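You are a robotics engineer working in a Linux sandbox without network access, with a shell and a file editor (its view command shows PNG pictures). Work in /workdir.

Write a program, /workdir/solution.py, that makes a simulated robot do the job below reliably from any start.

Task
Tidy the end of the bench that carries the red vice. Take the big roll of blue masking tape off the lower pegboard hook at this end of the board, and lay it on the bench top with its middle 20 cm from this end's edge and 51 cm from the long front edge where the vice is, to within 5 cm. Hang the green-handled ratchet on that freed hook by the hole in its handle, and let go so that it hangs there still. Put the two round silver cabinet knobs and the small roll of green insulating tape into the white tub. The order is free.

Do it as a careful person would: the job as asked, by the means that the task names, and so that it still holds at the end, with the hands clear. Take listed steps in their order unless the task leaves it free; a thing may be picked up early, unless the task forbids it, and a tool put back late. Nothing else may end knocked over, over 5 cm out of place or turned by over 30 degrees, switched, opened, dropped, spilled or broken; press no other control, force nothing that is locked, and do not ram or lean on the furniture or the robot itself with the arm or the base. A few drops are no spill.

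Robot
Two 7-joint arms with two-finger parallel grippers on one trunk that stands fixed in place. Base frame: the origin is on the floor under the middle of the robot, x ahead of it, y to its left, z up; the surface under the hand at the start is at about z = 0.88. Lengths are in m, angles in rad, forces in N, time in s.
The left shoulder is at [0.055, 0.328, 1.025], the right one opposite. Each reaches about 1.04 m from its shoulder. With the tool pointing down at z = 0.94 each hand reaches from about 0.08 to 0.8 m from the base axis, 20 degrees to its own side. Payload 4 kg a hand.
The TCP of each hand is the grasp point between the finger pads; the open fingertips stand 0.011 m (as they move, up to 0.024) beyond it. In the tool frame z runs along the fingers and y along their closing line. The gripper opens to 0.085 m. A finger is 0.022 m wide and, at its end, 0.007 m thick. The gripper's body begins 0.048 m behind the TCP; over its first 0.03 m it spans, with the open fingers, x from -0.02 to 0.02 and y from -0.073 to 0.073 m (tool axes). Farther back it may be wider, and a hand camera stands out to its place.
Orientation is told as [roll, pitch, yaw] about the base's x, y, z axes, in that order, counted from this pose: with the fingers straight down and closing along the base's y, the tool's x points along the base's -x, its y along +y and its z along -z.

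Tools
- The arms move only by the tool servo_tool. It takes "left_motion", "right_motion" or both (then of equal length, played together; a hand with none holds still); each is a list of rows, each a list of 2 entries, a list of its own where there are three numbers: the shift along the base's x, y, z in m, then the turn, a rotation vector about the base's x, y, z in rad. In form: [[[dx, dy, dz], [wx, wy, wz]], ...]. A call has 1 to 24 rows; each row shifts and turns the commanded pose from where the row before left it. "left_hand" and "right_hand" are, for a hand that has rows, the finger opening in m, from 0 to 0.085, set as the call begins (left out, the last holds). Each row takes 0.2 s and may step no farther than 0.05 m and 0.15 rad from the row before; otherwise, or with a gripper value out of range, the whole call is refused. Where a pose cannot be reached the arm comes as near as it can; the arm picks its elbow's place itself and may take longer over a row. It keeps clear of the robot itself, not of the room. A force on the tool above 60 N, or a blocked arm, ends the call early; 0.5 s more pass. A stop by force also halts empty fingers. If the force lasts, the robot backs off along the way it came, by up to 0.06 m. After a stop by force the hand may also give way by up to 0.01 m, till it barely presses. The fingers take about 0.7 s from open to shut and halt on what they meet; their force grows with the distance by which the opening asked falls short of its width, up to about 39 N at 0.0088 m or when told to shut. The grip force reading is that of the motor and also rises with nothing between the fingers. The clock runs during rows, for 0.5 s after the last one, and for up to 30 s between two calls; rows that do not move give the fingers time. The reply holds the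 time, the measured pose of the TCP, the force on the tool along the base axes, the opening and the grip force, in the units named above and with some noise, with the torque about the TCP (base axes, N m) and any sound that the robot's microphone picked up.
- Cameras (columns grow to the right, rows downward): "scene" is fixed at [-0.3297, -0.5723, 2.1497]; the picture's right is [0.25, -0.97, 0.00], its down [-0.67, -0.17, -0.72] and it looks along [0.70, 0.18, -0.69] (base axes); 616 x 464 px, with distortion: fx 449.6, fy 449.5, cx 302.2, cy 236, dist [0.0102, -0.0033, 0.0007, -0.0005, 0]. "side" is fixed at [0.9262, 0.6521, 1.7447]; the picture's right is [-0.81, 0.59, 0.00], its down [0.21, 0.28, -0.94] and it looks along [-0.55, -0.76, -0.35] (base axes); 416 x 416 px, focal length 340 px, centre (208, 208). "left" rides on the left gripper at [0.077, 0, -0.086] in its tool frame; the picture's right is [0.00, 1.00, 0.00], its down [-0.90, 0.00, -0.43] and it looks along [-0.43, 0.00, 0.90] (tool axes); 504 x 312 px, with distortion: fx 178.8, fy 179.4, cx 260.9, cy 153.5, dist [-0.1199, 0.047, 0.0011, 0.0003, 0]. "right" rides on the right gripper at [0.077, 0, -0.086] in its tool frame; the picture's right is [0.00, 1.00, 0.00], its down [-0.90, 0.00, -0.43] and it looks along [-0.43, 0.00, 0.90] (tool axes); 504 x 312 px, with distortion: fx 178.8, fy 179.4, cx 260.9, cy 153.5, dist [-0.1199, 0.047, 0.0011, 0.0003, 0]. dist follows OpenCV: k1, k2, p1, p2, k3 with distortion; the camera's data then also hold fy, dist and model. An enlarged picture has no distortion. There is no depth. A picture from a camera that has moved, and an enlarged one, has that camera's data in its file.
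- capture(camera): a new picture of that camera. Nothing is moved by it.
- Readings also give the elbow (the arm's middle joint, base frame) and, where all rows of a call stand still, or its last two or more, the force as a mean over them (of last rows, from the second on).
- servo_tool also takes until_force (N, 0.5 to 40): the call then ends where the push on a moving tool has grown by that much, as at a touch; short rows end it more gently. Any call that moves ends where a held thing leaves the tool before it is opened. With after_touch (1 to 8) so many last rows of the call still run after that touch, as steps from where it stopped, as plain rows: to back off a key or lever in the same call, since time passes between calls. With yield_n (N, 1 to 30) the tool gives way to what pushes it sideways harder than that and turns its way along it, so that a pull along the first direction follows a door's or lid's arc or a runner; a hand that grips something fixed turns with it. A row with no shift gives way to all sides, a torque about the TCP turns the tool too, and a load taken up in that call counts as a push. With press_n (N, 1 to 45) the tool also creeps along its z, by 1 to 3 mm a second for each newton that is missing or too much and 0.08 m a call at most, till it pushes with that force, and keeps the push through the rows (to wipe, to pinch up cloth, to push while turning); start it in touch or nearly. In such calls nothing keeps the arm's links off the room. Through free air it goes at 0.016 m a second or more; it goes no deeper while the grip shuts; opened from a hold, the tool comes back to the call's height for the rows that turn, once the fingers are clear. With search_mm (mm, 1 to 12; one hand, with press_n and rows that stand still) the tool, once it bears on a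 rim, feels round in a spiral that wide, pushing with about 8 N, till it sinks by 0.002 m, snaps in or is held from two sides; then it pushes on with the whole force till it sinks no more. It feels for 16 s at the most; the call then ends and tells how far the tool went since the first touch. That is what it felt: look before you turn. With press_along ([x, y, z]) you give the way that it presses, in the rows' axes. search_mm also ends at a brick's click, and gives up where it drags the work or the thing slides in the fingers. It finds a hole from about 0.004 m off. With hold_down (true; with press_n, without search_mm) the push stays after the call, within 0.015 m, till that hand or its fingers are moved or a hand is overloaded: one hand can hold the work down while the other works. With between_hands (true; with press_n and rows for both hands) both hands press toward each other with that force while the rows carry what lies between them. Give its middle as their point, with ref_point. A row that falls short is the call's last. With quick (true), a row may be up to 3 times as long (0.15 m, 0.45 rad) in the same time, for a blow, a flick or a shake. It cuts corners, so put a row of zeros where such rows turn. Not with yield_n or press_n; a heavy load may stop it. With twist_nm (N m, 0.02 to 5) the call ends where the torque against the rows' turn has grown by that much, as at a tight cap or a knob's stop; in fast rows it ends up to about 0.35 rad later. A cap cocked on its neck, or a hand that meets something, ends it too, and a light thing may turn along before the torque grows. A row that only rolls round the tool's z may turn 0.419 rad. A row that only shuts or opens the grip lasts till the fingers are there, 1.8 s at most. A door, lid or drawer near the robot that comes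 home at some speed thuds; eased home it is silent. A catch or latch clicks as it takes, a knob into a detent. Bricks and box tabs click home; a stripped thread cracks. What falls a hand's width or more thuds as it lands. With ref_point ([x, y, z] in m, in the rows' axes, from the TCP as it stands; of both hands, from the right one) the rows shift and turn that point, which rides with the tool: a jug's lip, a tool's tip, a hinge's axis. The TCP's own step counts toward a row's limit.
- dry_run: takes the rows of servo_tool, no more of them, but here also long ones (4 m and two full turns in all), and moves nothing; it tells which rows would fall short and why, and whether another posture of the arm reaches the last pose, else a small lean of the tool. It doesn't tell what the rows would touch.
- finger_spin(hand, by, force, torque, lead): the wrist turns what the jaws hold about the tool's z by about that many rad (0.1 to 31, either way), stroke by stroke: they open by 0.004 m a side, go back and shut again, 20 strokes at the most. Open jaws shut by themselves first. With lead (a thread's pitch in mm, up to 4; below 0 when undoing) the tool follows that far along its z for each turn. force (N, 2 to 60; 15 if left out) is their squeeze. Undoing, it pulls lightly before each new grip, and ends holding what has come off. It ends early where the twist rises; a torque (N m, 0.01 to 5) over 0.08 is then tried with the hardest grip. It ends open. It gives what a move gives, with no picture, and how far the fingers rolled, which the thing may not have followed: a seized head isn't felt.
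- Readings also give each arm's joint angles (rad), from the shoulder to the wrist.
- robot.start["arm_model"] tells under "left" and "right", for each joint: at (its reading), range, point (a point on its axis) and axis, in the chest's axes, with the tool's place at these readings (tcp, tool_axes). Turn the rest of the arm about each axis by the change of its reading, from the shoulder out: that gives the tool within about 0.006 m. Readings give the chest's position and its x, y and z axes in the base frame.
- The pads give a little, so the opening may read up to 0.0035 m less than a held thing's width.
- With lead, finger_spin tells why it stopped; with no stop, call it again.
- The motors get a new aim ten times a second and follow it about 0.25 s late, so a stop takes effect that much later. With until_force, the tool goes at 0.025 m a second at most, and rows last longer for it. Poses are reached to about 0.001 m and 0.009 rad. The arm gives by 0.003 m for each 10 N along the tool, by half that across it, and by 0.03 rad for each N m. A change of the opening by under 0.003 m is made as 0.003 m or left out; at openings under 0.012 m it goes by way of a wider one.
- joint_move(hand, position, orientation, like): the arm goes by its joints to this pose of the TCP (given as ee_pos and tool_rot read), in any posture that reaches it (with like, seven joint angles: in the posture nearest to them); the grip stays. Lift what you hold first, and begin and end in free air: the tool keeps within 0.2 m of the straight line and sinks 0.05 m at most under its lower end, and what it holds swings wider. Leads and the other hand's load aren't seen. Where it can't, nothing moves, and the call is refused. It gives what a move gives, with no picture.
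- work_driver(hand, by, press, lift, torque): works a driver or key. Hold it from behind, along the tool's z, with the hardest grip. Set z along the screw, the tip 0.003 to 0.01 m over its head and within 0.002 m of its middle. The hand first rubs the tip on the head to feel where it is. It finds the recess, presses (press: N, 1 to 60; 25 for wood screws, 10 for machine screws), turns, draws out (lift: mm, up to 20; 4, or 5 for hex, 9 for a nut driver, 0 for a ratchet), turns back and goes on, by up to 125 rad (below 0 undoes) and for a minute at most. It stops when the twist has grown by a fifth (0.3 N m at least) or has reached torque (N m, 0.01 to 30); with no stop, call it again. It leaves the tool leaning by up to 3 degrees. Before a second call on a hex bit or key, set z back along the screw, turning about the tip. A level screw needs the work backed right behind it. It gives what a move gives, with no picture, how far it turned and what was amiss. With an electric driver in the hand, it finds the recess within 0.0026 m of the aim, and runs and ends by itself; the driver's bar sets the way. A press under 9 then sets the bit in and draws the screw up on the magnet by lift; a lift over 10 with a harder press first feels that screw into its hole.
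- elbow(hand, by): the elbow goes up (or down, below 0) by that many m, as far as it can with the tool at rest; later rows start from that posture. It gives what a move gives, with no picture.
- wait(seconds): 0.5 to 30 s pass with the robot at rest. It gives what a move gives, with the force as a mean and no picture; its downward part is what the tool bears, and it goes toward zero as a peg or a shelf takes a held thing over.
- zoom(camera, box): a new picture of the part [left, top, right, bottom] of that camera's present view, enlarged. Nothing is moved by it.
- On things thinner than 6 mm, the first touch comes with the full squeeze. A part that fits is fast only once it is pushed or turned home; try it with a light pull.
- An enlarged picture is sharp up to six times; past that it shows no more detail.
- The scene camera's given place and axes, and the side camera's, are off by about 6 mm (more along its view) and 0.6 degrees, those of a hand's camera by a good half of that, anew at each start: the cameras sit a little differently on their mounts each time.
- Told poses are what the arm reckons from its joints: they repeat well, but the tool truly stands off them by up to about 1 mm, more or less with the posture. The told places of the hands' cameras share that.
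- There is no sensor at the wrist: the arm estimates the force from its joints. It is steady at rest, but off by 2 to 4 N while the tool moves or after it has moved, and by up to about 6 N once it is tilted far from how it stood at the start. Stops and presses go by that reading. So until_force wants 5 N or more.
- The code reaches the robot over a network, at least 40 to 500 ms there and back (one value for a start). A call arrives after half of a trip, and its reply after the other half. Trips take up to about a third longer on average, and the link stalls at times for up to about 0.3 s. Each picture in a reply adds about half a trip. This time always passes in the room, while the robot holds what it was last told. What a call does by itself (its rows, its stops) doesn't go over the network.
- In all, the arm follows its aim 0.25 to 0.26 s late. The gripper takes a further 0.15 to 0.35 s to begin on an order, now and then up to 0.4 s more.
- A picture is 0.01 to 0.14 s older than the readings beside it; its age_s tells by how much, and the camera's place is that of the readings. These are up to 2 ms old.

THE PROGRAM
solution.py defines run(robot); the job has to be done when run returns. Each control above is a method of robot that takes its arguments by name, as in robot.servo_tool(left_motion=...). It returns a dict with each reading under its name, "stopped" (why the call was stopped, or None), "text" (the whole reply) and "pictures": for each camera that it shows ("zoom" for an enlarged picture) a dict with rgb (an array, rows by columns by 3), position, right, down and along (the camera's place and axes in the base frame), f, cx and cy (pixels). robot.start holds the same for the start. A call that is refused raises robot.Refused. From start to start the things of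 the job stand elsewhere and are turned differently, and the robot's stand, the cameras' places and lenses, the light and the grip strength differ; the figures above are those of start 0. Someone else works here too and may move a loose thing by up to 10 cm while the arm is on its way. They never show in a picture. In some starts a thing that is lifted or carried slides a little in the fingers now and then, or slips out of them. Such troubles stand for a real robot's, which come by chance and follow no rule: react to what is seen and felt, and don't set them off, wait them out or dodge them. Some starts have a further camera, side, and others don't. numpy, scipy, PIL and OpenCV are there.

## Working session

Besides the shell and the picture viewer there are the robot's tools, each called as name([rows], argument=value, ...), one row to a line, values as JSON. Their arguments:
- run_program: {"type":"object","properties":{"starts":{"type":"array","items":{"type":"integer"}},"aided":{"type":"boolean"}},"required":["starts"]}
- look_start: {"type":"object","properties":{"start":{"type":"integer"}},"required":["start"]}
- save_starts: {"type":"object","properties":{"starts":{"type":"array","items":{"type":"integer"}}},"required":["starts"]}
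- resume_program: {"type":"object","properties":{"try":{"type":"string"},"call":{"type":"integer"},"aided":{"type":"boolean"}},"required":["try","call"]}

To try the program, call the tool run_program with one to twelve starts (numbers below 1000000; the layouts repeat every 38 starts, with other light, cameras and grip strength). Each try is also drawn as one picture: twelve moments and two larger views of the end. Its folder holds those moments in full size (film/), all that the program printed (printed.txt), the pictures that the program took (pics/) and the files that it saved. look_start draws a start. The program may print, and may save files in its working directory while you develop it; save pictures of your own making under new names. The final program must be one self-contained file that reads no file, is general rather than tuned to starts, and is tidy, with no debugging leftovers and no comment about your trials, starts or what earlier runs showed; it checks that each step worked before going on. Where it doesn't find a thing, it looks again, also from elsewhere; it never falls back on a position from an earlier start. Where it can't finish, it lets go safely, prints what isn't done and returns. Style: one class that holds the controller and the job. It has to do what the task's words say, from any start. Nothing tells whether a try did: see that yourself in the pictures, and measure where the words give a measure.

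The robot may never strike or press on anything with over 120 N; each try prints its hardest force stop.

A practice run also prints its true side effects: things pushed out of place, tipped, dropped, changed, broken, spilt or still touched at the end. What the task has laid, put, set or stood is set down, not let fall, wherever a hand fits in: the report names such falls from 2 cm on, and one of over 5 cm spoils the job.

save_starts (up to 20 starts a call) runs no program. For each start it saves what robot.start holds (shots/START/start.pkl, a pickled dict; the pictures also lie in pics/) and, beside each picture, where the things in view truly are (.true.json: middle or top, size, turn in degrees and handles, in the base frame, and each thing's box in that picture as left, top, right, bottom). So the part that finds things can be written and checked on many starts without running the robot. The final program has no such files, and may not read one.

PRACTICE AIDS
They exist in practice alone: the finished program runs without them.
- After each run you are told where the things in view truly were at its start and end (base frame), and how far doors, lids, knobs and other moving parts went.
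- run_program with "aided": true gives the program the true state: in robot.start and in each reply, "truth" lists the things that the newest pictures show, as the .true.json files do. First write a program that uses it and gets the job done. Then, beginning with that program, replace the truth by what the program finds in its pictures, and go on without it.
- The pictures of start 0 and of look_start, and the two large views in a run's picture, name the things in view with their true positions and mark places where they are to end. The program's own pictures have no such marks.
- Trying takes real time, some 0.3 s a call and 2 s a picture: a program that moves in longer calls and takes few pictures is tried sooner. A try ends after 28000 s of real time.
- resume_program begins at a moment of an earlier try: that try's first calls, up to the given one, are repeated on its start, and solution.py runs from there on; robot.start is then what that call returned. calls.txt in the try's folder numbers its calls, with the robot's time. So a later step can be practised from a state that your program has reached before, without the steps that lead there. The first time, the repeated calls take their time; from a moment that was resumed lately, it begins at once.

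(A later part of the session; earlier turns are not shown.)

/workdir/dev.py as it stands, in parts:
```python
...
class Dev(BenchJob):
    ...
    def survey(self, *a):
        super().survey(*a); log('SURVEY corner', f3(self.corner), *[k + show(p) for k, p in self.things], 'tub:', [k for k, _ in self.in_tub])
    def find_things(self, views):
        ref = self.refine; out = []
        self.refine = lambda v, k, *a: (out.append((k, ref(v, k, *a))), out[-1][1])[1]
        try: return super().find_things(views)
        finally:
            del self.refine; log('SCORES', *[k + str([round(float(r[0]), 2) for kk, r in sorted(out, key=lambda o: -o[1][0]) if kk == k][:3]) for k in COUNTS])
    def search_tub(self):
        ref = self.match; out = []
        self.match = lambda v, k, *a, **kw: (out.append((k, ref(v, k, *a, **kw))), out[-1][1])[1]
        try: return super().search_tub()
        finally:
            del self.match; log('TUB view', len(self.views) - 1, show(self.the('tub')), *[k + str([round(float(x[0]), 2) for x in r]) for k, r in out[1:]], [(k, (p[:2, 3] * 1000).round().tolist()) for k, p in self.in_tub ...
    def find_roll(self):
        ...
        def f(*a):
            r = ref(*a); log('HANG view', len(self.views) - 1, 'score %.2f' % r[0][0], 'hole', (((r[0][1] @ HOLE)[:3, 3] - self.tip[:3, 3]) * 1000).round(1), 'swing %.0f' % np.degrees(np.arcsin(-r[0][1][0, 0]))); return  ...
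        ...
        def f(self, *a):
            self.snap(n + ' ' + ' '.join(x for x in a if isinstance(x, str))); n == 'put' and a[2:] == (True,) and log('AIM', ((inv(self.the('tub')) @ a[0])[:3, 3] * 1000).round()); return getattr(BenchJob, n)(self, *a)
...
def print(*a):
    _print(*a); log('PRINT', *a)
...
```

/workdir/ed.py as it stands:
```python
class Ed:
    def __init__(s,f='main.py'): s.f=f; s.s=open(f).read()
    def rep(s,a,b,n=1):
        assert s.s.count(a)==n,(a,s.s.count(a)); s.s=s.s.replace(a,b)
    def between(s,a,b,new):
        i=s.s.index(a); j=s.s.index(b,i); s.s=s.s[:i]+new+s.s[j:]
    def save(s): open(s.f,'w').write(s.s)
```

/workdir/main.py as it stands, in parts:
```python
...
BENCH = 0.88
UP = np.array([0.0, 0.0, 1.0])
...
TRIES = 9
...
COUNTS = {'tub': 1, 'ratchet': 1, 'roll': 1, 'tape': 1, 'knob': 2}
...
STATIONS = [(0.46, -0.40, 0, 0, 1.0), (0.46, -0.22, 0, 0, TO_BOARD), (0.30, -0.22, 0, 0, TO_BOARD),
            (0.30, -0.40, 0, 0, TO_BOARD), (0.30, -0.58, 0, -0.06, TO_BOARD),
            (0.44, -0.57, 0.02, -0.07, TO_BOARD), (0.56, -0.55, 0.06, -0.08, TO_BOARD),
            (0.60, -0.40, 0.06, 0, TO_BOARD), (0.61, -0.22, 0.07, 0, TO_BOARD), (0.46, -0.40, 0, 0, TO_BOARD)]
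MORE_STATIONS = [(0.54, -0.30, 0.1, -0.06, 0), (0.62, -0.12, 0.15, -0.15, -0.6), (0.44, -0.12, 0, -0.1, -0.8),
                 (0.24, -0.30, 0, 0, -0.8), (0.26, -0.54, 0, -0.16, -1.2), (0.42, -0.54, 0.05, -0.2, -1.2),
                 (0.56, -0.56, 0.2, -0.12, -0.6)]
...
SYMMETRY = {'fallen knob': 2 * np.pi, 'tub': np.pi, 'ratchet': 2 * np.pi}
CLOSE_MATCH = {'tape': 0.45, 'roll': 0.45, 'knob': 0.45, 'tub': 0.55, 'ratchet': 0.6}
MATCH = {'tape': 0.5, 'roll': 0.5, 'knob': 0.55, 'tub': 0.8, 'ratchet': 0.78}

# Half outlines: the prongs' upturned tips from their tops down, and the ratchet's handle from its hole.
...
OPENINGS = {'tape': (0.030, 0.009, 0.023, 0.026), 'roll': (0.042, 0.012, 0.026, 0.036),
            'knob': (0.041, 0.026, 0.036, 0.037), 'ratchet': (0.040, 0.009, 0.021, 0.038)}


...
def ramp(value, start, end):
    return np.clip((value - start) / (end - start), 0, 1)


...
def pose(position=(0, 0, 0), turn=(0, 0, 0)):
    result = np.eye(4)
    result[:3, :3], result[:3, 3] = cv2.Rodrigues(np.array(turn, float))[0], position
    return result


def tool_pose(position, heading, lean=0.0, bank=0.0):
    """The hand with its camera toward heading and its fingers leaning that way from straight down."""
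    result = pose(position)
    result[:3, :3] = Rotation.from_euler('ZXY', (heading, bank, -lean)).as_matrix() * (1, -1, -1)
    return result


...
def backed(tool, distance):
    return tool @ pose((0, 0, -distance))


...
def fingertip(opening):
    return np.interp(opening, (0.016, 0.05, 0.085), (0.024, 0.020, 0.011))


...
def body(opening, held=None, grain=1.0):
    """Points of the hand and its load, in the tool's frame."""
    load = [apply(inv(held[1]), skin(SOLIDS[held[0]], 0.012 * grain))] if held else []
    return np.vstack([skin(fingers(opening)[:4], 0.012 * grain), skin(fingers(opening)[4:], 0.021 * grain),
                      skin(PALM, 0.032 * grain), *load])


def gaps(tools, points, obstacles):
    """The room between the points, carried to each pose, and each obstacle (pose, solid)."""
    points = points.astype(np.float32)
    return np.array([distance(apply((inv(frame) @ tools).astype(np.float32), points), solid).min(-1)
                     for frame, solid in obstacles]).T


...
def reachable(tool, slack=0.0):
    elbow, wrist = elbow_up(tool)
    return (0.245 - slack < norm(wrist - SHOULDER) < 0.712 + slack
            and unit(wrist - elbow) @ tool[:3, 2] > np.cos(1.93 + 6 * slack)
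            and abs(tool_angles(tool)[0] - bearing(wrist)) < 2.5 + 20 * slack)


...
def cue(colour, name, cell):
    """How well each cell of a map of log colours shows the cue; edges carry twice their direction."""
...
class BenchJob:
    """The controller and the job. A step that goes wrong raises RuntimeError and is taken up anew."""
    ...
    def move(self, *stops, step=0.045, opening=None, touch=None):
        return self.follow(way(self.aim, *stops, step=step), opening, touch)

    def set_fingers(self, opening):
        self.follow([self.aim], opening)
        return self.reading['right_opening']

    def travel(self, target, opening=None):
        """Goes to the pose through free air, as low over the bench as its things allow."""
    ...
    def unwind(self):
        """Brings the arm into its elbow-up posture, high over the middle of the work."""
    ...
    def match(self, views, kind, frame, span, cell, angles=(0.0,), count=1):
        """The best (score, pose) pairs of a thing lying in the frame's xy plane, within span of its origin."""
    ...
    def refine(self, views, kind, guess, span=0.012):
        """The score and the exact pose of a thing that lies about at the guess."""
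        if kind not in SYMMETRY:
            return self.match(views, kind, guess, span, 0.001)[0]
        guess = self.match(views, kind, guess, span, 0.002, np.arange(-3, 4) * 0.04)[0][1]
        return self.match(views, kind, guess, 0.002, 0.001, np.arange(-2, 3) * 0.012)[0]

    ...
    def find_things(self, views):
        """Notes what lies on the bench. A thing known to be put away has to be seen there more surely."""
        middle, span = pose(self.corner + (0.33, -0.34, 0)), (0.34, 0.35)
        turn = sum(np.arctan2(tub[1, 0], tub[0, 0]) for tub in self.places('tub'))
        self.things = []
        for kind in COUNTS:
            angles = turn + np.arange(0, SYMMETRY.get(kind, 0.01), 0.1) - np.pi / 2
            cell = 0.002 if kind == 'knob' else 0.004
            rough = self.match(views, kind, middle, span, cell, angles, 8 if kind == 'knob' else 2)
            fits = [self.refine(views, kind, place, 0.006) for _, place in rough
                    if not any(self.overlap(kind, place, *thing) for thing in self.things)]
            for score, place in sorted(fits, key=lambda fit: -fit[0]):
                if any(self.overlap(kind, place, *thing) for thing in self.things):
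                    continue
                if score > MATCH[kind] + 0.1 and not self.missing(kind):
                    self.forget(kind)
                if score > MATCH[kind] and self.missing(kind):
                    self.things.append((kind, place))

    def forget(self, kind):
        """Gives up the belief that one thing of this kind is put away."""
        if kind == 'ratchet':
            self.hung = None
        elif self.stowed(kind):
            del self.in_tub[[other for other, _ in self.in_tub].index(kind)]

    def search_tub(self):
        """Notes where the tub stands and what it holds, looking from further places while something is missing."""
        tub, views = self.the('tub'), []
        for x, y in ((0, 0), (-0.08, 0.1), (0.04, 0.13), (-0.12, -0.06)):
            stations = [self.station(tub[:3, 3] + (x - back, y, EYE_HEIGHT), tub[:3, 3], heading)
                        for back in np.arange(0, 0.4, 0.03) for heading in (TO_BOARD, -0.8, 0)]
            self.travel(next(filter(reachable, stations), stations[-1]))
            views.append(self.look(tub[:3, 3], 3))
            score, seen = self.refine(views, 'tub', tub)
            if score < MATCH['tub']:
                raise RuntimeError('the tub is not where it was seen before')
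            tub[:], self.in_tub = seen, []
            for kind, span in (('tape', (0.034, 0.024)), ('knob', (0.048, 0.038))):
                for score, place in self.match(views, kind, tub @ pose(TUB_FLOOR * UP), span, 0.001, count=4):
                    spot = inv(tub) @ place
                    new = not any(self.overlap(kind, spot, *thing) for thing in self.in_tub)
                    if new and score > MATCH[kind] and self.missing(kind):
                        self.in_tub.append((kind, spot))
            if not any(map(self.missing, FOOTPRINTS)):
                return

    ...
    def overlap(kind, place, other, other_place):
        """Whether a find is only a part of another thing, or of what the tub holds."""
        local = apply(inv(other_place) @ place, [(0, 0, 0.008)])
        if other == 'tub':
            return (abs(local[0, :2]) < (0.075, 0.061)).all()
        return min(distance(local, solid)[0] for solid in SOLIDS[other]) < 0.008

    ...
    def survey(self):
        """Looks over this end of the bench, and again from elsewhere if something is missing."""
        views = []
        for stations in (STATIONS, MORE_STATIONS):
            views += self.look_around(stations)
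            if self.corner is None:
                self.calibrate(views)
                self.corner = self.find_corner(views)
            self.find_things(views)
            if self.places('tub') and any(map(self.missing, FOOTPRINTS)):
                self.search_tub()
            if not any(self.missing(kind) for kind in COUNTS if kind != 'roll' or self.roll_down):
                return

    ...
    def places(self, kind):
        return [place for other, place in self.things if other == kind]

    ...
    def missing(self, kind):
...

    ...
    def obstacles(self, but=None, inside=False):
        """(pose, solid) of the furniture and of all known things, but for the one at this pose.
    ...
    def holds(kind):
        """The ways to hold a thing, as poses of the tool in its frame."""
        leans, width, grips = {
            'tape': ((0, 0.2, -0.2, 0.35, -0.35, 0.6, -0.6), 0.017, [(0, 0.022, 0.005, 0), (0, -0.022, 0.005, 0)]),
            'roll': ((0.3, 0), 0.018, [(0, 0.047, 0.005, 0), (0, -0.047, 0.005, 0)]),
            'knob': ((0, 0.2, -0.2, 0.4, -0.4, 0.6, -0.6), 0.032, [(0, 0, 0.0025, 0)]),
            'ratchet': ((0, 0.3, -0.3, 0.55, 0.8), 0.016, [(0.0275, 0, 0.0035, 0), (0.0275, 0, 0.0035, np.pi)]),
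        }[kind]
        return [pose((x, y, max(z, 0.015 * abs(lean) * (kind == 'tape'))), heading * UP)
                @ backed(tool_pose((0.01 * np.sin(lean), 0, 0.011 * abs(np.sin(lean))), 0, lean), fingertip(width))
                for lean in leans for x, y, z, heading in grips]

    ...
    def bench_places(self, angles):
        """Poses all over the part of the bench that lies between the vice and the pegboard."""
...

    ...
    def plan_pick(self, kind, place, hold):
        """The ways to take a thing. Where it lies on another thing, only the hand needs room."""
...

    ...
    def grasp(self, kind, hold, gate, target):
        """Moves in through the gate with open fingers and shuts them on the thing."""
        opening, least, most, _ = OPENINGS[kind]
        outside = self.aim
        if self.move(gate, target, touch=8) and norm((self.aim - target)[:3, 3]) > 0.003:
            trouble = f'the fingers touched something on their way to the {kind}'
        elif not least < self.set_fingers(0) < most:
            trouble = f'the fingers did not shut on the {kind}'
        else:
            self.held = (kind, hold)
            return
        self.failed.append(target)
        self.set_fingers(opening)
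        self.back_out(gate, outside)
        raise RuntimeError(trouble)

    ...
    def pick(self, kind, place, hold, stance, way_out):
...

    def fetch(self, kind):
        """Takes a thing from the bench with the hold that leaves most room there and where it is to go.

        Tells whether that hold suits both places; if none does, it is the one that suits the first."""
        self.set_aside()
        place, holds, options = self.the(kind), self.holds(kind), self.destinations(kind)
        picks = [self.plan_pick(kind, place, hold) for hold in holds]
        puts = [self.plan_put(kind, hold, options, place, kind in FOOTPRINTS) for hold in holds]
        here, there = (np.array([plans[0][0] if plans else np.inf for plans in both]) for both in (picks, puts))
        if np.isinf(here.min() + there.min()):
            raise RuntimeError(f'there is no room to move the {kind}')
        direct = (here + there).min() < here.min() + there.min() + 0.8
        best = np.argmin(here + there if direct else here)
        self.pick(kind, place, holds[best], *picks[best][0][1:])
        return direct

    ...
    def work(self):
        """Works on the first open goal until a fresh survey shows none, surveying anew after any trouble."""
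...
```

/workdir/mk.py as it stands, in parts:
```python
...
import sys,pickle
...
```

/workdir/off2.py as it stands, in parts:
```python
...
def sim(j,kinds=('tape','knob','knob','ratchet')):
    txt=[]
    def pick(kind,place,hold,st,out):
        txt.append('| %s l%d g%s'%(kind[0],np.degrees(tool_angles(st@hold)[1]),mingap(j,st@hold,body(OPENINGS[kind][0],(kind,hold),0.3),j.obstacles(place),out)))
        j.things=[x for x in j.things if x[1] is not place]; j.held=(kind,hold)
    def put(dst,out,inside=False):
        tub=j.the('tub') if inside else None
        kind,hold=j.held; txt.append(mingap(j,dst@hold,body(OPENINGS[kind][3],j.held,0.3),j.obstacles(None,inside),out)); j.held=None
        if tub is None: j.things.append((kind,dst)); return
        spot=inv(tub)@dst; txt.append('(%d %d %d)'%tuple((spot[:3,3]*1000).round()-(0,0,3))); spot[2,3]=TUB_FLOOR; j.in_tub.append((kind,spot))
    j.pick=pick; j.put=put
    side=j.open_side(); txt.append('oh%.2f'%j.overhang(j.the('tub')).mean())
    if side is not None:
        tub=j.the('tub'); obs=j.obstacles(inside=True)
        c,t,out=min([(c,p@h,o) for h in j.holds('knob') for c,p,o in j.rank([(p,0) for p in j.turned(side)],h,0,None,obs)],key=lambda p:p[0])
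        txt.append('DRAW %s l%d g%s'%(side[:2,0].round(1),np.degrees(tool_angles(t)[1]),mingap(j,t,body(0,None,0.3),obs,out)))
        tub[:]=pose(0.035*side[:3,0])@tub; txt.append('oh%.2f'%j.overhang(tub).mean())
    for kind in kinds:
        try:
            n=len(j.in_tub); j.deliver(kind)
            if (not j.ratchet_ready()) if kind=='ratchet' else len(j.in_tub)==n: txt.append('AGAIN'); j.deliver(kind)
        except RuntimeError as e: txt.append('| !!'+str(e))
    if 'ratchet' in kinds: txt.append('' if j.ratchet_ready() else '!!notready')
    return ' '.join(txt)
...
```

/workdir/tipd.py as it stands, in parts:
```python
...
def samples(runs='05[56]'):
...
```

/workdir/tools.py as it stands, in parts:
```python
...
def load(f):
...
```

View /workdir/tmp.png

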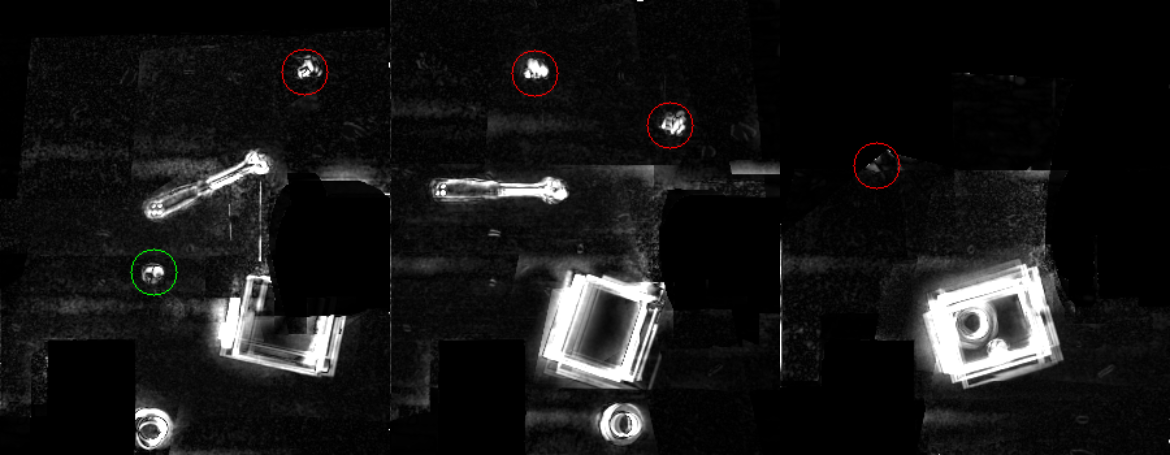

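```bash
cd /workdir && cat > e3.py <<'EOF'
from ed import Ed
e=Ed()
e.between("    'fallen knob': [('grey', 0.028","    'tub': [('pale'","""    'fallen knob': [('parallax', 0, 0.6, 'band', (0, 0.017)),
                    ('parallax', 0, -0.5, 'band', (0.025, 0.031)),
                    ('grey', 0.025, 0.25, 'band', (0, 0.01)),
                    ('shade', 0.012, 0.25, 'band', (0, 0.016)),
                    ('shade', 0.006, -0.15, 'band', (0.019, 0.024)),
                    ('edge', 0.014, 0.4, 'circle', (0, 0.0158))],
""")
e.rep("SYMMETRY = {'fallen knob': 2 * np.pi, 'tub'","SYMMETRY = {'tub'")
e.rep("'fallen knob': 0.025, 'tub': 0.096","'fallen knob': 0.032, 'tub': 0.096")
e.rep("""    if name == 'shade':
""","""    if name == 'parallax':
        detail = b - cv2.GaussianBlur(b, (0, 0), 0.008 / cell)
        return detail + 1j * detail ** 2
    if name == 'shade':
""")
e.rep('''    """How well each cell of a map of log colours shows the cue; edges carry twice their direction."""
''','''    """How well each cell of a map of log colours shows the cue.

    Edges carry twice their direction; parallax gives a value and its square, for their spread between views."""
''')
e.rep("""                    kernel = kernel * np.exp(2j * angle)
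""","""                    kernel = kernel * np.exp(2j * angle)
                elif name == 'parallax':
                    mean = ramp(np.sqrt(abs(mean.imag - mean.real ** 2)), 0.04, 0.12)
""")
e.save()
EOF
python3 e3.py; cat > tipo.py <<'EOF'
import sys; from tipd import *; from off1 import job
def sets():
    for d,t,D in samples(): yield d,D,D['views'][t['a']:t['c']],t['truth'],[(D['views'][i],c) for i,c in t['close']]
    D=pickle.load(open('runs/054_start29/dev.pkl','rb'))
    yield '29',D,D['views'][250:274],[{'centre':[0.35,-0.556,0.892],'tilt':114}],[]
K='fallen knob'
for d,D,V,truth,close in sets():
    j=job(0); j.mount,j.cast,j.corner=D['mount'],D['cast'],D['corner']; j.find_things(V); j.things=[x for x in j.things if 'knob' not in x[0]]
    r=j.match(V,K,pose(j.corner+(0.33,-0.34,0)),(0.34,0.35),0.002,count=8)
    r=sorted([j.refine(V,K,P,0.006) for _,P in r if not any(j.overlap(K,P,*t) for t in j.things)],key=lambda f:-f[0])
    txt=d[-8:]
    for sc,P in r[:4]:
        k=min(truth,key=lambda k:norm(P[:2,3]-k['centre'][:2])); e=norm(P[:2,3]-k['centre'][:2])
        txt+=' | %.2f'%sc+(' %s e%.0f up%.2f'%('F' if k['tilt']>20 else 'U',e*1e3,j.refine(V,'knob',P,0.006)[0]) if e<0.02 else ' @%d,%d'%tuple((P[:2,3]-j.corner[:2])*100))
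    for v,c in close:
        if [k for k in truth if norm(c-k['centre'])<0.01][0]['tilt']>20:
            P0=pose((*c[:2],BENCH)); sc,P=j.refine([v],K,P0,0.03); txt+=' [close %.2f best %.2f e%.0f]'%(j.match([v],K,P0,0.001,0.001)[0][0],sc,norm(P[:2,3]-c[:2])*1e3)
    print(txt,flush=True)
EOF
python3 tipo.py
```

```text
start100 | 0.83 U e2 up0.93 | 0.73 @-1,-24 | 0.72 F e2 up0.43 | 0.64 @-1,-14 [close 0.40 best 0.42 e4]
start104 | 0.96 F e1 up0.50 | 0.88 F e3 up0.43 | 0.70 @-1,-17 | 0.65 @-1,-15 [close 0.44 best 0.48 e7] [close 0.43 best 0.42 e1] [close 0.39 best 0.42 e13] [close 0.43 best 0.48 e3] [close 0.44 best 0.48 e8] [close 0.39 best 0.52 e11]
start109 | 1.09 U e1 up0.83 | 0.83 U e3 up0.80 | 0.67 @-1,-27 | 0.67 @-1,-12
start117 | 0.85 U e2 up0.80 | 0.57 U e7 up0.71
start122 | 0.85 U e4 up0.75 | 0.80 U e1 up0.82 | 0.70 @-1,-24 | 0.68 @-1,-6
start129 | 0.79 U e2 up0.69 | 0.73 U e1 up0.80 | 0.64 @38,-23
start133 | 1.05 U e1 up0.99 | 0.85 U e3 up0.79 | 0.69 @-1,-10 | 0.66 @-1,-31
start140 | 0.94 U e2 up0.85 | 0.69 U e4 up0.72 | 0.65 @-1,-11 | 0.61 @-1,-15
29 | 0.72 F e1 up0.45 | 0.66 @0,0 | 0.66 @-1,-6 | 0.66 @-1,-11
```

```bash
cd /workdir && cat > e4.py <<'EOF'
from ed import Ed
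e=Ed()
e.rep("CLOSE_MATCH = {'tape': 0.45, 'roll': 0.45, 'knob': 0.45, 'tub'","CLOSE_MATCH = {'tape': 0.45, 'roll': 0.45, 'knob': 0.45, 'fallen knob': 0.25, 'tub'")
e.rep("\nMATCH = {'tape': 0.5, 'roll': 0.5, 'knob': 0.55, 'tub'","\nMATCH = {'tape': 0.5, 'roll': 0.5, 'knob': 0.58, 'fallen knob': 0.62, 'tub'")
e.rep("""            'knob': (0.041, 0.026, 0.036, 0.037), 'ratchet': (0.040, 0.009, 0.021, 0.038)}
""","""            'knob': (0.041, 0.026, 0.036, 0.037), 'fallen knob': (0.050, 0.020, 0.036, 0.037),
            'ratchet': (0.040, 0.009, 0.021, 0.038)}


def sort_of(kind):
    \"\"\"A fallen knob looks different, but counts as a knob.\"\"\"
    return kind.split()[-1]
""")
e.rep("    def find_things(self, views):","    def find_things(self, views, kinds):")
e.rep("pose(self.corner + (0.33, -0.34, 0)), (0.34, 0.35)","pose(self.corner + (0.342, -0.35, 0)), (0.33, 0.34)")
e.rep("""        for kind in COUNTS:
            angles""","""        for kind in kinds:
            sort = sort_of(kind)
            angles""")
e.rep("""            cell = 0.002 if kind == 'knob' else 0.004
            rough = self.match(views, kind, middle, span, cell, angles, 8 if kind == 'knob' else 2)
""","""            cell, count = (0.002, 10) if sort == 'knob' else (0.004, 2)
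            rough = self.match(views, kind, middle, span, cell, angles, count)
""")
e.rep("""                if score > MATCH[kind] + 0.1 and not self.missing(kind):
                    self.forget(kind)
                if score > MATCH[kind] and self.missing(kind):
""","""                if score > MATCH[kind] + 0.1 and not self.missing(sort):
                    self.forget(sort)
                if score > MATCH[kind] and self.missing(sort):
""")
e.rep("""        for stations in (STATIONS, MORE_STATIONS):
""","""        for stations, kinds in ((STATIONS, COUNTS), (MORE_STATIONS, [*COUNTS, 'fallen knob'])):
""")
e.rep("self.find_things(views)\n","self.find_things(views, kinds)\n")
e.rep("return [place for other, place in self.things if other == kind]","return [place for other, place in self.things if sort_of(other) == kind]")
e.rep("            self.held = (kind, hold)\n            return","            self.held = (sort_of(kind), hold)\n            return")
e.rep("""        picks = [self.plan_pick(kind, place, hold) for hold in holds]
""","""        found_as = next(other for other, at in self.things if at is place)
        picks = [self.plan_pick(found_as, place, hold) for hold in holds]
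""")
e.rep("self.pick(kind, place, holds[best], *picks[best][0][1:])","self.pick(found_as, place, holds[best], *picks[best][0][1:])")
e.rep("'knob': ((0, 0.2, -0.2, 0.4, -0.4, 0.6, -0.6), 0.032","'knob': ((0, 0.2, -0.2, 0.4, -0.4), 0.032")
e.rep("""            for kind, span in (('tape', (0.034, 0.024)), ('knob', (0.048, 0.038))):
""","""            for kind, span in (('tape', (0.034, 0.024)), ('knob', (0.048, 0.038)), ('fallen knob', (0.048, 0.038))):
""")
e.rep("""                    if new and score > MATCH[kind] and self.missing(kind):
                        self.in_tub.append((kind, spot))
""","""                    if new and score > MATCH[kind] and self.missing(sort_of(kind)):
                        self.in_tub.append((sort_of(kind), spot))
""")
e.save()
e=Ed('dev.py')
e.rep("def find_things(self, views):","def find_things(self, views, kinds):"); e.rep("super().find_things(views)","super().find_things(views, kinds)"); e.rep("if kk == k][:3]) for k in COUNTS])","if kk == k][:3]) for k in kinds])")
e.rep("for k, r in out[1:]],","for k, r in out[-3:]],")
e.save()
e=Ed('tipo.py'); e.rep("j.find_things(V)","j.find_things(V,COUNTS)"); e.save()
EOF
python3 e4.py; cat > e_tip2.py <<'EOF'
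def EXPERIMENT(j):
    rng = np.random.default_rng(int(abs(j.lens['f']) * 1e4) % 100000)
    j.unwind(); j.survey()
    for place in list(j.places('knob')):
        try:
            lean = -0.6
            hold = backed(tool_pose((0.01 * np.sin(lean), 0, 0.0015 + 0.011 * abs(np.sin(lean))), 0, lean), fingertip(0.032))
            j.pick('knob', place, hold, *j.plan_pick('knob', place, hold)[0][1:])
            tools = [tool_pose(p[:3, 3] + 0.026 * UP, h, 1.17) for p in j.bench_places([0]) for h in (-2.2, -1.6, -1.0, -0.4, 0.2)]
            tools = np.array([t for t in tools if reachable(t) and reachable(pose(0.12 * UP) @ t)])
            room = gaps(tools, body(0.045, j.held), j.obstacles()).min(1)
            t = tools[rng.choice(np.argsort(-room)[:max(3, int((room > 0.04).sum()))])]
            j.travel(pose(0.12 * UP) @ t); j.move(pose(0.02 * UP) @ t); j.move(t, touch=6); j.held = None; j.set_fingers(0.04); j.set_fingers(0.06); j.move(pose(0.12 * UP) @ t)
            j.things.append(('knob', pose((t @ pose((0, 0, 0.02)))[:3, 3] * (1, 1, 0) + BENCH * UP)))
        except Exception as e: print('exp', e)
    j.ratchet_ready = j.roll_laid = lambda: True; j.hung = pose((0, 0, 3)); j.forget = lambda k: k == 'ratchet' or BenchJob.forget(j, k)
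    hung = j.hung; missing = j.missing; j.missing = lambda k: (not j.places(k)) if k == 'ratchet' else missing(k)
    global TRIES; TRIES = 5
    j.work()
EOF
python3 mk.py e_tip2.py
```

```text
(no output)
```

run_program(starts=[104,117,122,130])

```text
start 104: the program ran to its end; ended at 345 s after 144 calls; force stops 0; side effects: none; picture: runs/056_start104/film.png
truly, at the start (base frame, m): masking tape middle [0.402, -0.794, 1.591], turned -11.0 degrees; ratchet middle [0.37, -0.518, 0.896], turned 0.0 degrees; bottom right pegboard hook top [0.402, -0.761, 1.629], turned 180.0 degrees; insulating tape middle [0.558, -0.161, 0.889], turned -79.0 degrees; weighing tub inside top [0.529, -0.307, 0.883], turned 108.0 degrees; cabinet knob middle [0.511, -0.545, 0.892], turned 0.0 degrees; cabinet knob middle [0.42, -0.463, 0.892], turned -168.0 degrees; weighing tub middle [0.529, -0.307, 0.905], turned 108.0 degrees; vice jaw middle [0.34, -0.097, 0.958], slid to 0.0 (shut 0.0, open 0.064); vice screw handle middle [0.316, -0.007, 0.93], turned to 0.0 degrees (shut 0.0, open 3840.0); bench grinder wheels middle [0.77, -0.43, 1.005], turned to 0.0 degrees (shut 0.0, open 180.0)
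truly, at the end (base frame, m): masking tape middle [0.402, -0.794, 1.591], turned -11.0 degrees; ratchet middle [0.37, -0.518, 0.896], turned 0.0 degrees; bottom right pegboard hook top [0.402, -0.761, 1.629], turned 180.0 degrees; insulating tape middle [0.554, -0.328, 0.893], turned -28.0 degrees; weighing tub inside top [0.529, -0.307, 0.883], turned 108.0 degrees; cabinet knob middle [0.5, -0.303, 0.896], turned 171.0 degrees; cabinet knob middle [0.532, -0.269, 0.896], turned -141.0 degrees; weighing tub middle [0.529, -0.307, 0.905], turned 108.0 degrees; vice jaw middle [0.34, -0.097, 0.958], slid to 0.0 (shut 0.0, open 0.064); bench grinder wheels middle [0.77, -0.43, 1.005], turned to 0.0 degrees (shut 0.0, open 180.0); vice screw handle middle [0.316, -0.007, 0.93], turned to 0.0 degrees (shut 0.0, open 3840.0); bench grinder switch middle [0.77, -0.355, 0.908], turned to -7.0 degrees (shut -7.0, open 7.0)
truly, parts that move: vice jaw slides from 0 (shut) to 64 (open) mm: 0 at the start, 0 to 0 on the way, 0 at the end; vice screw handle turns from 0 (shut) to 3840 (open) degrees: 0 at the start, 0 to 0 on the way, 0 at the end; bench grinder wheels turns from 0 (shut) to 180 (open) degrees: 0 at the start, 0 to 0 on the way, 0 at the end; bench grinder switch turns from -7 (shut) to 7 (open) degrees: -7 at the start, -7 to -7 on the way, -7 at the end
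exp the fingers did not shut on the knob
The job is done.

start 117: the program ran to its end; ended at 367 s after 145 calls; force stops 0; side effects: none; picture: runs/056_start117/film.png
truly, at the start (base frame, m): masking tape middle [0.452, -0.844, 1.591], turned -11.0 degrees; ratchet middle [0.569, -0.563, 0.896], turned 174.0 degrees; bottom right pegboard hook top [0.452, -0.811, 1.629], turned 180.0 degrees; insulating tape middle [0.605, -0.369, 0.889], turned -24.0 degrees; weighing tub inside top [0.675, -0.234, 0.883], turned -179.0 degrees; cabinet knob middle [0.487, -0.228, 0.892], turned -162.0 degrees; cabinet knob middle [0.296, -0.624, 0.892], turned -156.0 degrees; vice jaw middle [0.39, -0.147, 0.958], slid to 0.0 (shut 0.0, open 0.064); vice screw handle middle [0.366, -0.057, 0.93], turned to 0.0 degrees (shut 0.0, open 3840.0); weighing tub middle [0.675, -0.234, 0.905], turned -179.0 degrees
truly, at the end (base frame, m): masking tape middle [0.452, -0.844, 1.591], turned -11.0 degrees; ratchet middle [0.569, -0.563, 0.896], turned 174.0 degrees; bottom right pegboard hook top [0.452, -0.811, 1.629], turned 180.0 degrees; insulating tape middle [0.652, -0.25, 0.893], turned -138.0 degrees; weighing tub inside top [0.675, -0.234, 0.883], turned -179.0 degrees; cabinet knob middle [0.674, -0.204, 0.896], turned 121.0 degrees; cabinet knob middle [0.713, -0.241, 0.896], turned -130.0 degrees; vice jaw middle [0.39, -0.147, 0.958], slid to 0.0 (shut 0.0, open 0.064); weighing tub middle [0.675, -0.234, 0.905], turned -179.0 degrees; vice screw handle middle [0.366, -0.057, 0.93], turned to 0.0 degrees (shut 0.0, open 3840.0); bench grinder wheels middle [0.82, -0.48, 1.005], turned to 0.0 degrees (shut 0.0, open 180.0)
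truly, parts that move: vice jaw slides from 0 (shut) to 64 (open) mm: 0 at the start, 0 to 0 on the way, 0 at the end; vice screw handle turns from 0 (shut) to 3840 (open) degrees: 0 at the start, 0 to 0 on the way, 0 at the end; bench grinder wheels turns from 0 (shut) to 180 (open) degrees: 0 at the start, 0 to 0 on the way, 0 at the end; bench grinder switch turns from -7 (shut) to 7 (open) degrees: -7 at the start, -7 to -7 on the way, -7 at the end
exp the knob slipped from the fingers
The job is done.

start 122: the program ran to its end; ended at 344 s after 141 calls; force stops 0; side effects: none; picture: runs/056_start122/film.png
truly, at the start (base frame, m): masking tape middle [0.352, -0.844, 1.591], turned -11.0 degrees; ratchet middle [0.319, -0.575, 0.896], turned 7.0 degrees; bottom right pegboard hook top [0.352, -0.811, 1.629], turned 180.0 degrees; insulating tape middle [0.469, -0.221, 0.889], turned 5.0 degrees; weighing tub inside top [0.417, -0.366, 0.883], turned -124.0 degrees; cabinet knob middle [0.506, -0.585, 0.892], turned 62.0 degrees; cabinet knob middle [0.211, -0.27, 0.892], turned -158.0 degrees; weighing tub middle [0.417, -0.366, 0.905], turned -124.0 degrees; vice jaw middle [0.29, -0.147, 0.958], slid to 0.0 (shut 0.0, open 0.064); vice screw handle middle [0.266, -0.057, 0.93], turned to 0.0 degrees (shut 0.0, open 3840.0); bench grinder wheels middle [0.72, -0.48, 1.005], turned to 0.0 degrees (shut 0.0, open 180.0); bench grinder switch middle [0.72, -0.405, 0.908], turned to -7.0 degrees (shut -7.0, open 7.0)
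truly, at the end (base frame, m): masking tape middle [0.352, -0.844, 1.591], turned -11.0 degrees; ratchet middle [0.319, -0.575, 0.896], turned 7.0 degrees; bottom right pegboard hook top [0.352, -0.811, 1.629], turned 180.0 degrees; insulating tape middle [0.394, -0.377, 0.893], turned 7.0 degrees; weighing tub inside top [0.417, -0.366, 0.883], turned -124.0 degrees; cabinet knob middle [0.438, -0.382, 0.896], turned 50.0 degrees; cabinet knob middle [0.43, -0.337, 0.896], turned 66.0 degrees; weighing tub middle [0.417, -0.366, 0.905], turned -124.0 degrees; vice jaw middle [0.29, -0.147, 0.958], slid to 0.0 (shut 0.0, open 0.064); bench grinder wheels middle [0.72, -0.48, 1.005], turned to 0.0 degrees (shut 0.0, open 180.0); bench grinder switch middle [0.72, -0.405, 0.908], turned to -7.0 degrees (shut -7.0, open 7.0); vice screw handle middle [0.266, -0.057, 0.93], turned to 0.0 degrees (shut 0.0, open 3840.0)
truly, parts that move: vice jaw slides from 0 (shut) to 64 (open) mm: 0 at the start, 0 to 0 on the way, 0 at the end; vice screw handle turns from 0 (shut) to 3840 (open) degrees: 0 at the start, 0 to 0 on the way, 0 at the end; bench grinder wheels turns from 0 (shut) to 180 (open) degrees: 0 at the start, 0 to 0 on the way, 0 at the end; bench grinder switch turns from -7 (shut) to 7 (open) degrees: -7 at the start, -7 to -7 on the way, -7 at the end
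exp list index out of range
The job is done.

start 130: the program ran to its end; ended at 390 s after 157 calls; force stops 0; side effects: none; picture: runs/056_start130/film.png
truly, at the start (base frame, m): masking tape middle [0.402, -0.844, 1.591], turned -11.0 degrees; ratchet middle [0.481, -0.571, 0.896], turned -1.0 degrees; bottom right pegboard hook top [0.402, -0.811, 1.629], turned 180.0 degrees; insulating tape middle [0.453, -0.414, 0.889], turned 44.0 degrees; weighing tub inside top [0.634, -0.311, 0.883], turned 26.0 degrees; cabinet knob middle [0.35, -0.407, 0.892], turned 153.0 degrees; cabinet knob middle [0.22, -0.347, 0.892], turned 21.0 degrees; vice jaw middle [0.34, -0.147, 0.958], slid to 0.0 (shut 0.0, open 0.064); vice screw handle middle [0.316, -0.057, 0.93], turned to 0.0 degrees (shut 0.0, open 3840.0); weighing tub middle [0.634, -0.311, 0.905], turned 26.0 degrees; bench grinder wheels middle [0.77, -0.48, 1.005], turned to 0.0 degrees (shut 0.0, open 180.0)
truly, at the end (base frame, m): masking tape middle [0.402, -0.844, 1.591], turned -11.0 degrees; ratchet middle [0.481, -0.571, 0.896], turned -1.0 degrees; bottom right pegboard hook top [0.402, -0.811, 1.629], turned 180.0 degrees; insulating tape middle [0.622, -0.336, 0.893], turned -152.0 degrees; weighing tub inside top [0.634, -0.311, 0.883], turned 26.0 degrees; cabinet knob middle [0.661, -0.307, 0.896], turned 35.0 degrees; cabinet knob middle [0.623, -0.28, 0.896], turned -60.0 degrees; vice jaw middle [0.34, -0.147, 0.958], slid to 0.0 (shut 0.0, open 0.064); weighing tub middle [0.634, -0.311, 0.905], turned 26.0 degrees; bench grinder wheels middle [0.77, -0.48, 1.005], turned to 0.0 degrees (shut 0.0, open 180.0); vice screw handle middle [0.316, -0.057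, 0.93], turned to 0.0 degrees (shut 0.0, open 3840.0); bench grinder switch middle [0.77, -0.405, 0.908], turned to -7.0 degrees (shut -7.0, open 7.0)
truly, parts that move: vice jaw slides from 0 (shut) to 64 (open) mm: 0 at the start, 0 to 0 on the way, 0 at the end; vice screw handle turns from 0 (shut) to 3840 (open) degrees: 0 at the start, 0 to 0 on the way, 0 at the end; bench grinder wheels turns from 0 (shut) to 180 (open) degrees: 0 at the start, 0 to 0 on the way, 0 at the end; bench grinder switch turns from -7 (shut) to 7 (open) degrees: -7 at the start, -7 to -7 on the way, -7 at the end
The job is done.
```

```bash
cd /workdir && ls && ls runs | tail -20 && grep -E "SCORES|TUB" runs/056_start*/log.txt | cut -c1-260 | head -80
```

```text
collect1.py
dev.py
dv.py
e.py
e1.py
e2.py
e3.py
e4.py
e47.py
e48.py
e_tip.py
e_tip2.py
ed.py
grasps.py
lg.py
lib.py
main.py
main_v1.py
main_v2.py
main_v3.py
main_v4.py
mk.py
mounts.pkl
off1.py
off2.py
off2.txt
off3.py
per.py
pics
pv.py
runs
shape.py
shots
show.py
sm.py
solution.py
start0
t.py
t1.py
t2.py
t3.py
t4.py
t5.py
t6.py
t7.py
tipd.py
tipo.py
tipv.py
tmp.png
tmp1.png
tools.py
truth.py
view
vis.py
054_start33
054_start34
054_start36
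054_start37
054_start38
054_start39
054_start40
054_start41
055_start100
055_start104
055_start109
055_start117
055_start122
055_start129
055_start133
055_start140
056_start104
056_start117
056_start122
056_start130
runs/056_start104/log.txt:SCORES tub[1.05, 0.64] ratchet[1.05, 0.73] roll[0.0, 0.0] tape[0.89, 0.12] knob[0.9, 0.85, 0.5]
runs/056_start104/log.txt:SCORES tub[1.05, 0.64] ratchet[1.02, 0.69] roll[0.0, 0.0] tape[0.89, 0.12] knob[0.95, 0.49, 0.46]
runs/056_start104/log.txt:TUB view 25 (0.5294 -0.3074 0.8800) yaw -71.4 tape[0.0, 0.0, 0.0, 0.0] knob[0.3, 0.27, 0.25, 0.24] fallen knob[0.55, 0.54, 0.4, 0.34] []
runs/056_start104/log.txt:SCORES tub[1.06, 0.64] ratchet[1.01, 0.7] roll[0.0, 0.0] tape[0.88, 0.12] knob[0.95, 0.49, 0.47] fallen knob[0.9]
runs/056_start104/log.txt:TUB view 35 (0.5294 -0.3074 0.8800) yaw -71.3 tape[0.89, 0.13, 0.13, 0.0] knob[0.65, 0.38, 0.3, 0.3] fallen knob[0.57, 0.43, 0.38, 0.38] [('tape', [28.0, 16.0])]
runs/056_start104/log.txt:TUB view 38 (0.5290 -0.3065 0.8800) yaw -71.3 tape[0.87, 0.13, 0.13, 0.0] knob[0.81, 0.68, 0.36, 0.31] fallen knob[0.67, 0.56, 0.45, 0.38] [('tape', [29.0, 16.0]), ('knob', [-34.0, 15.0])]
runs/056_start104/log.txt:TUB view 42 (0.5290 -0.3065 0.8800) yaw -71.3 tape[0.89, 0.13, 0.12, -0.0] knob[0.79, 0.66, 0.4, 0.33] fallen knob[0.8, 0.71, 0.57, 0.45] [('tape', [29.0, 16.0]), ('knob', [-34.0, 15.0]), ('knob', [-14.0, -27.0])]
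runs/056_start104/log.txt:SCORES tub[1.04, 0.57] ratchet[1.04, 0.71] roll[0.0, 0.0] tape[] knob[0.49, 0.47, 0.32]
runs/056_start117/log.txt:SCORES tub[1.16, 0.78] ratchet[0.99, 0.67] roll[0.0, 0.0] tape[0.84, 0.18] knob[0.88, 0.78, 0.49]
runs/056_start117/log.txt:SCORES tub[1.15, 0.79] ratchet[0.99, 0.71] roll[0.0, 0.0] tape[0.84, 0.18] knob[0.86, 0.47, 0.47]
runs/056_start117/log.txt:TUB view 25 (0.6740 -0.2330 0.8800) yaw 1.1 tape[0.0, 0.0, 0.0, 0.0] knob[0.28, 0.27, 0.26, 0.23] fallen knob[0.4, 0.38, 0.31, 0.3] []
runs/056_start117/log.txt:SCORES tub[1.09, 0.73] ratchet[0.98, 0.72] roll[0.0, 0.0] tape[0.86, 0.17] knob[0.85, 0.48, 0.46] fallen knob[0.88]
runs/056_start117/log.txt:TUB view 35 (0.6740 -0.2331 0.8800) yaw 0.4 tape[0.94, 0.13, 0.12, -0.03] knob[0.76, 0.34, 0.33, 0.29] fallen knob[0.63, 0.41, 0.38, 0.38] [('tape', [-23.0, -16.0])]
runs/056_start117/log.txt:TUB view 38 (0.6740 -0.2331 0.8800) yaw 0.4 tape[0.95, 0.13, 0.13, -0.03] knob[0.87, 0.76, 0.36, 0.35] fallen knob[0.74, 0.64, 0.41, 0.39] [('tape', [-23.0, -16.0]), ('knob', [-2.0, 30.0])]
runs/056_start117/log.txt:TUB view 42 (0.6740 -0.2321 0.8800) yaw 0.4 tape[0.94, 0.13, 0.12, 0.0] knob[0.88, 0.73, 0.36, 0.32] fallen knob[0.99, 0.66, 0.59, 0.44] [('tape', [-23.0, -17.0]), ('knob', [-2.0, 29.0]), ('knob', [39.0, -7.0])]
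runs/056_start117/log.txt:SCORES tub[1.15, 0.75] ratchet[0.97, 0.67] roll[0.0, 0.0] tape[0.17] knob[0.47, 0.47, 0.41]
runs/056_start122/log.txt:SCORES tub[1.08, 0.69] ratchet[1.1, 0.74] roll[0.0, 0.0] tape[0.87] knob[0.77, 0.61, 0.42]
runs/056_start122/log.txt:SCORES tub[1.08, 0.69] ratchet[1.1, 0.72] roll[0.0, 0.0] tape[0.87] knob[0.8, 0.51, 0.4]
runs/056_start122/log.txt:TUB view 24 (0.4170 -0.3650 0.8800) yaw 56.1 tape[0.0, 0.0, 0.0, 0.0] knob[0.28, 0.28, 0.27, 0.25] fallen knob[0.46, 0.41, 0.41, 0.35] []
runs/056_start122/log.txt:SCORES tub[1.07, 0.68] ratchet[1.09, 0.7] roll[0.0, 0.0] tape[0.88] knob[0.8, 0.5, 0.41] fallen knob[0.82]
runs/056_start122/log.txt:TUB view 34 (0.4170 -0.3650 0.8800) yaw 56.1 tape[0.95, 0.13, 0.13, -0.0] knob[0.79, 0.38, 0.37, 0.35] fallen knob[0.65, 0.41, 0.4, 0.38] [('tape', [-22.0, 14.0])]
runs/056_start122/log.txt:TUB view 37 (0.4176 -0.3642 0.8800) yaw 56.1 tape[0.95, 0.13, 0.12, -0.04] knob[0.79, 0.74, 0.44, 0.39] fallen knob[0.64, 0.57, 0.39, 0.39] [('tape', [-23.0, 13.0]), ('knob', [31.0, 6.0])]
runs/056_start122/log.txt:TUB view 41 (0.4170 -0.3650 0.8800) yaw 56.1 tape[0.94, 0.14, 0.12, -0.04] knob[0.77, 0.73, 0.4, 0.38] fallen knob[0.91, 0.69, 0.69, 0.48] [('tape', [-22.0, 14.0]), ('knob', [31.0, 6.0]), ('knob', [-3.0, -28.0])]
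runs/056_start122/log.txt:SCORES tub[1.06, 0.65] ratchet[1.09, 0.69] roll[] tape[] knob[0.42, 0.41, 0.36]
runs/056_start130/log.txt:SCORES tub[1.03, 0.62] ratchet[1.06, 0.65] roll[0.0, 0.0] tape[0.89, 0.13] knob[0.89, 0.73, 0.49]
runs/056_start130/log.txt:SCORES tub[1.02, 0.61] ratchet[1.06, 0.64] roll[0.0, 0.0] tape[0.88, 0.13] knob[0.53, 0.49, 0.47]
runs/056_start130/log.txt:TUB view 25 (0.6347 -0.3101 0.8800) yaw 26.3 tape[0.0, 0.0, 0.0, 0.0] knob[0.3, 0.26, 0.24, 0.23] fallen knob[0.46, 0.37, 0.31, 0.3] []
runs/056_start130/log.txt:SCORES tub[1.03, 0.66] ratchet[1.04, 0.64] roll[0.0, 0.0] tape[0.88, 0.13] knob[0.54, 0.5, 0.48] fallen knob[0.93, 0.92, 0.59]
runs/056_start130/log.txt:TUB view 35 (0.6348 -0.3101 0.8800) yaw 26.3 tape[0.92, 0.12, 0.12, 0.0] knob[0.81, 0.38, 0.31, 0.29] fallen knob[0.63, 0.42, 0.42, 0.41] [('tape', [-24.0, -16.0])]
runs/056_start130/log.txt:TUB view 39 (0.6334 -0.3096 0.8800) yaw 26.3 tape[0.91, 0.14, 0.13, 0.01] knob[0.75, 0.44, 0.32, 0.3] fallen knob[0.82, 0.62, 0.43, 0.32] [('tape', [-23.0, -17.0]), ('knob', [25.0, -6.0])]
runs/056_start130/log.txt:TUB view 43 (0.6348 -0.3101 0.8800) yaw 26.3 tape[0.91, 0.14, 0.13, -0.01] knob[0.75, 0.4, 0.36, 0.33] fallen knob[0.8, 0.69, 0.62, 0.44] [('tape', [-24.0, -17.0]), ('knob', [25.0, -6.0]), ('knob', [1.0, 33.0])]
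runs/056_start130/log.txt:SCORES tub[1.03, 0.62] ratchet[1.06, 0.64] roll[0.0, 0.0] tape[0.21] knob[0.48, 0.46, 0.41]
```

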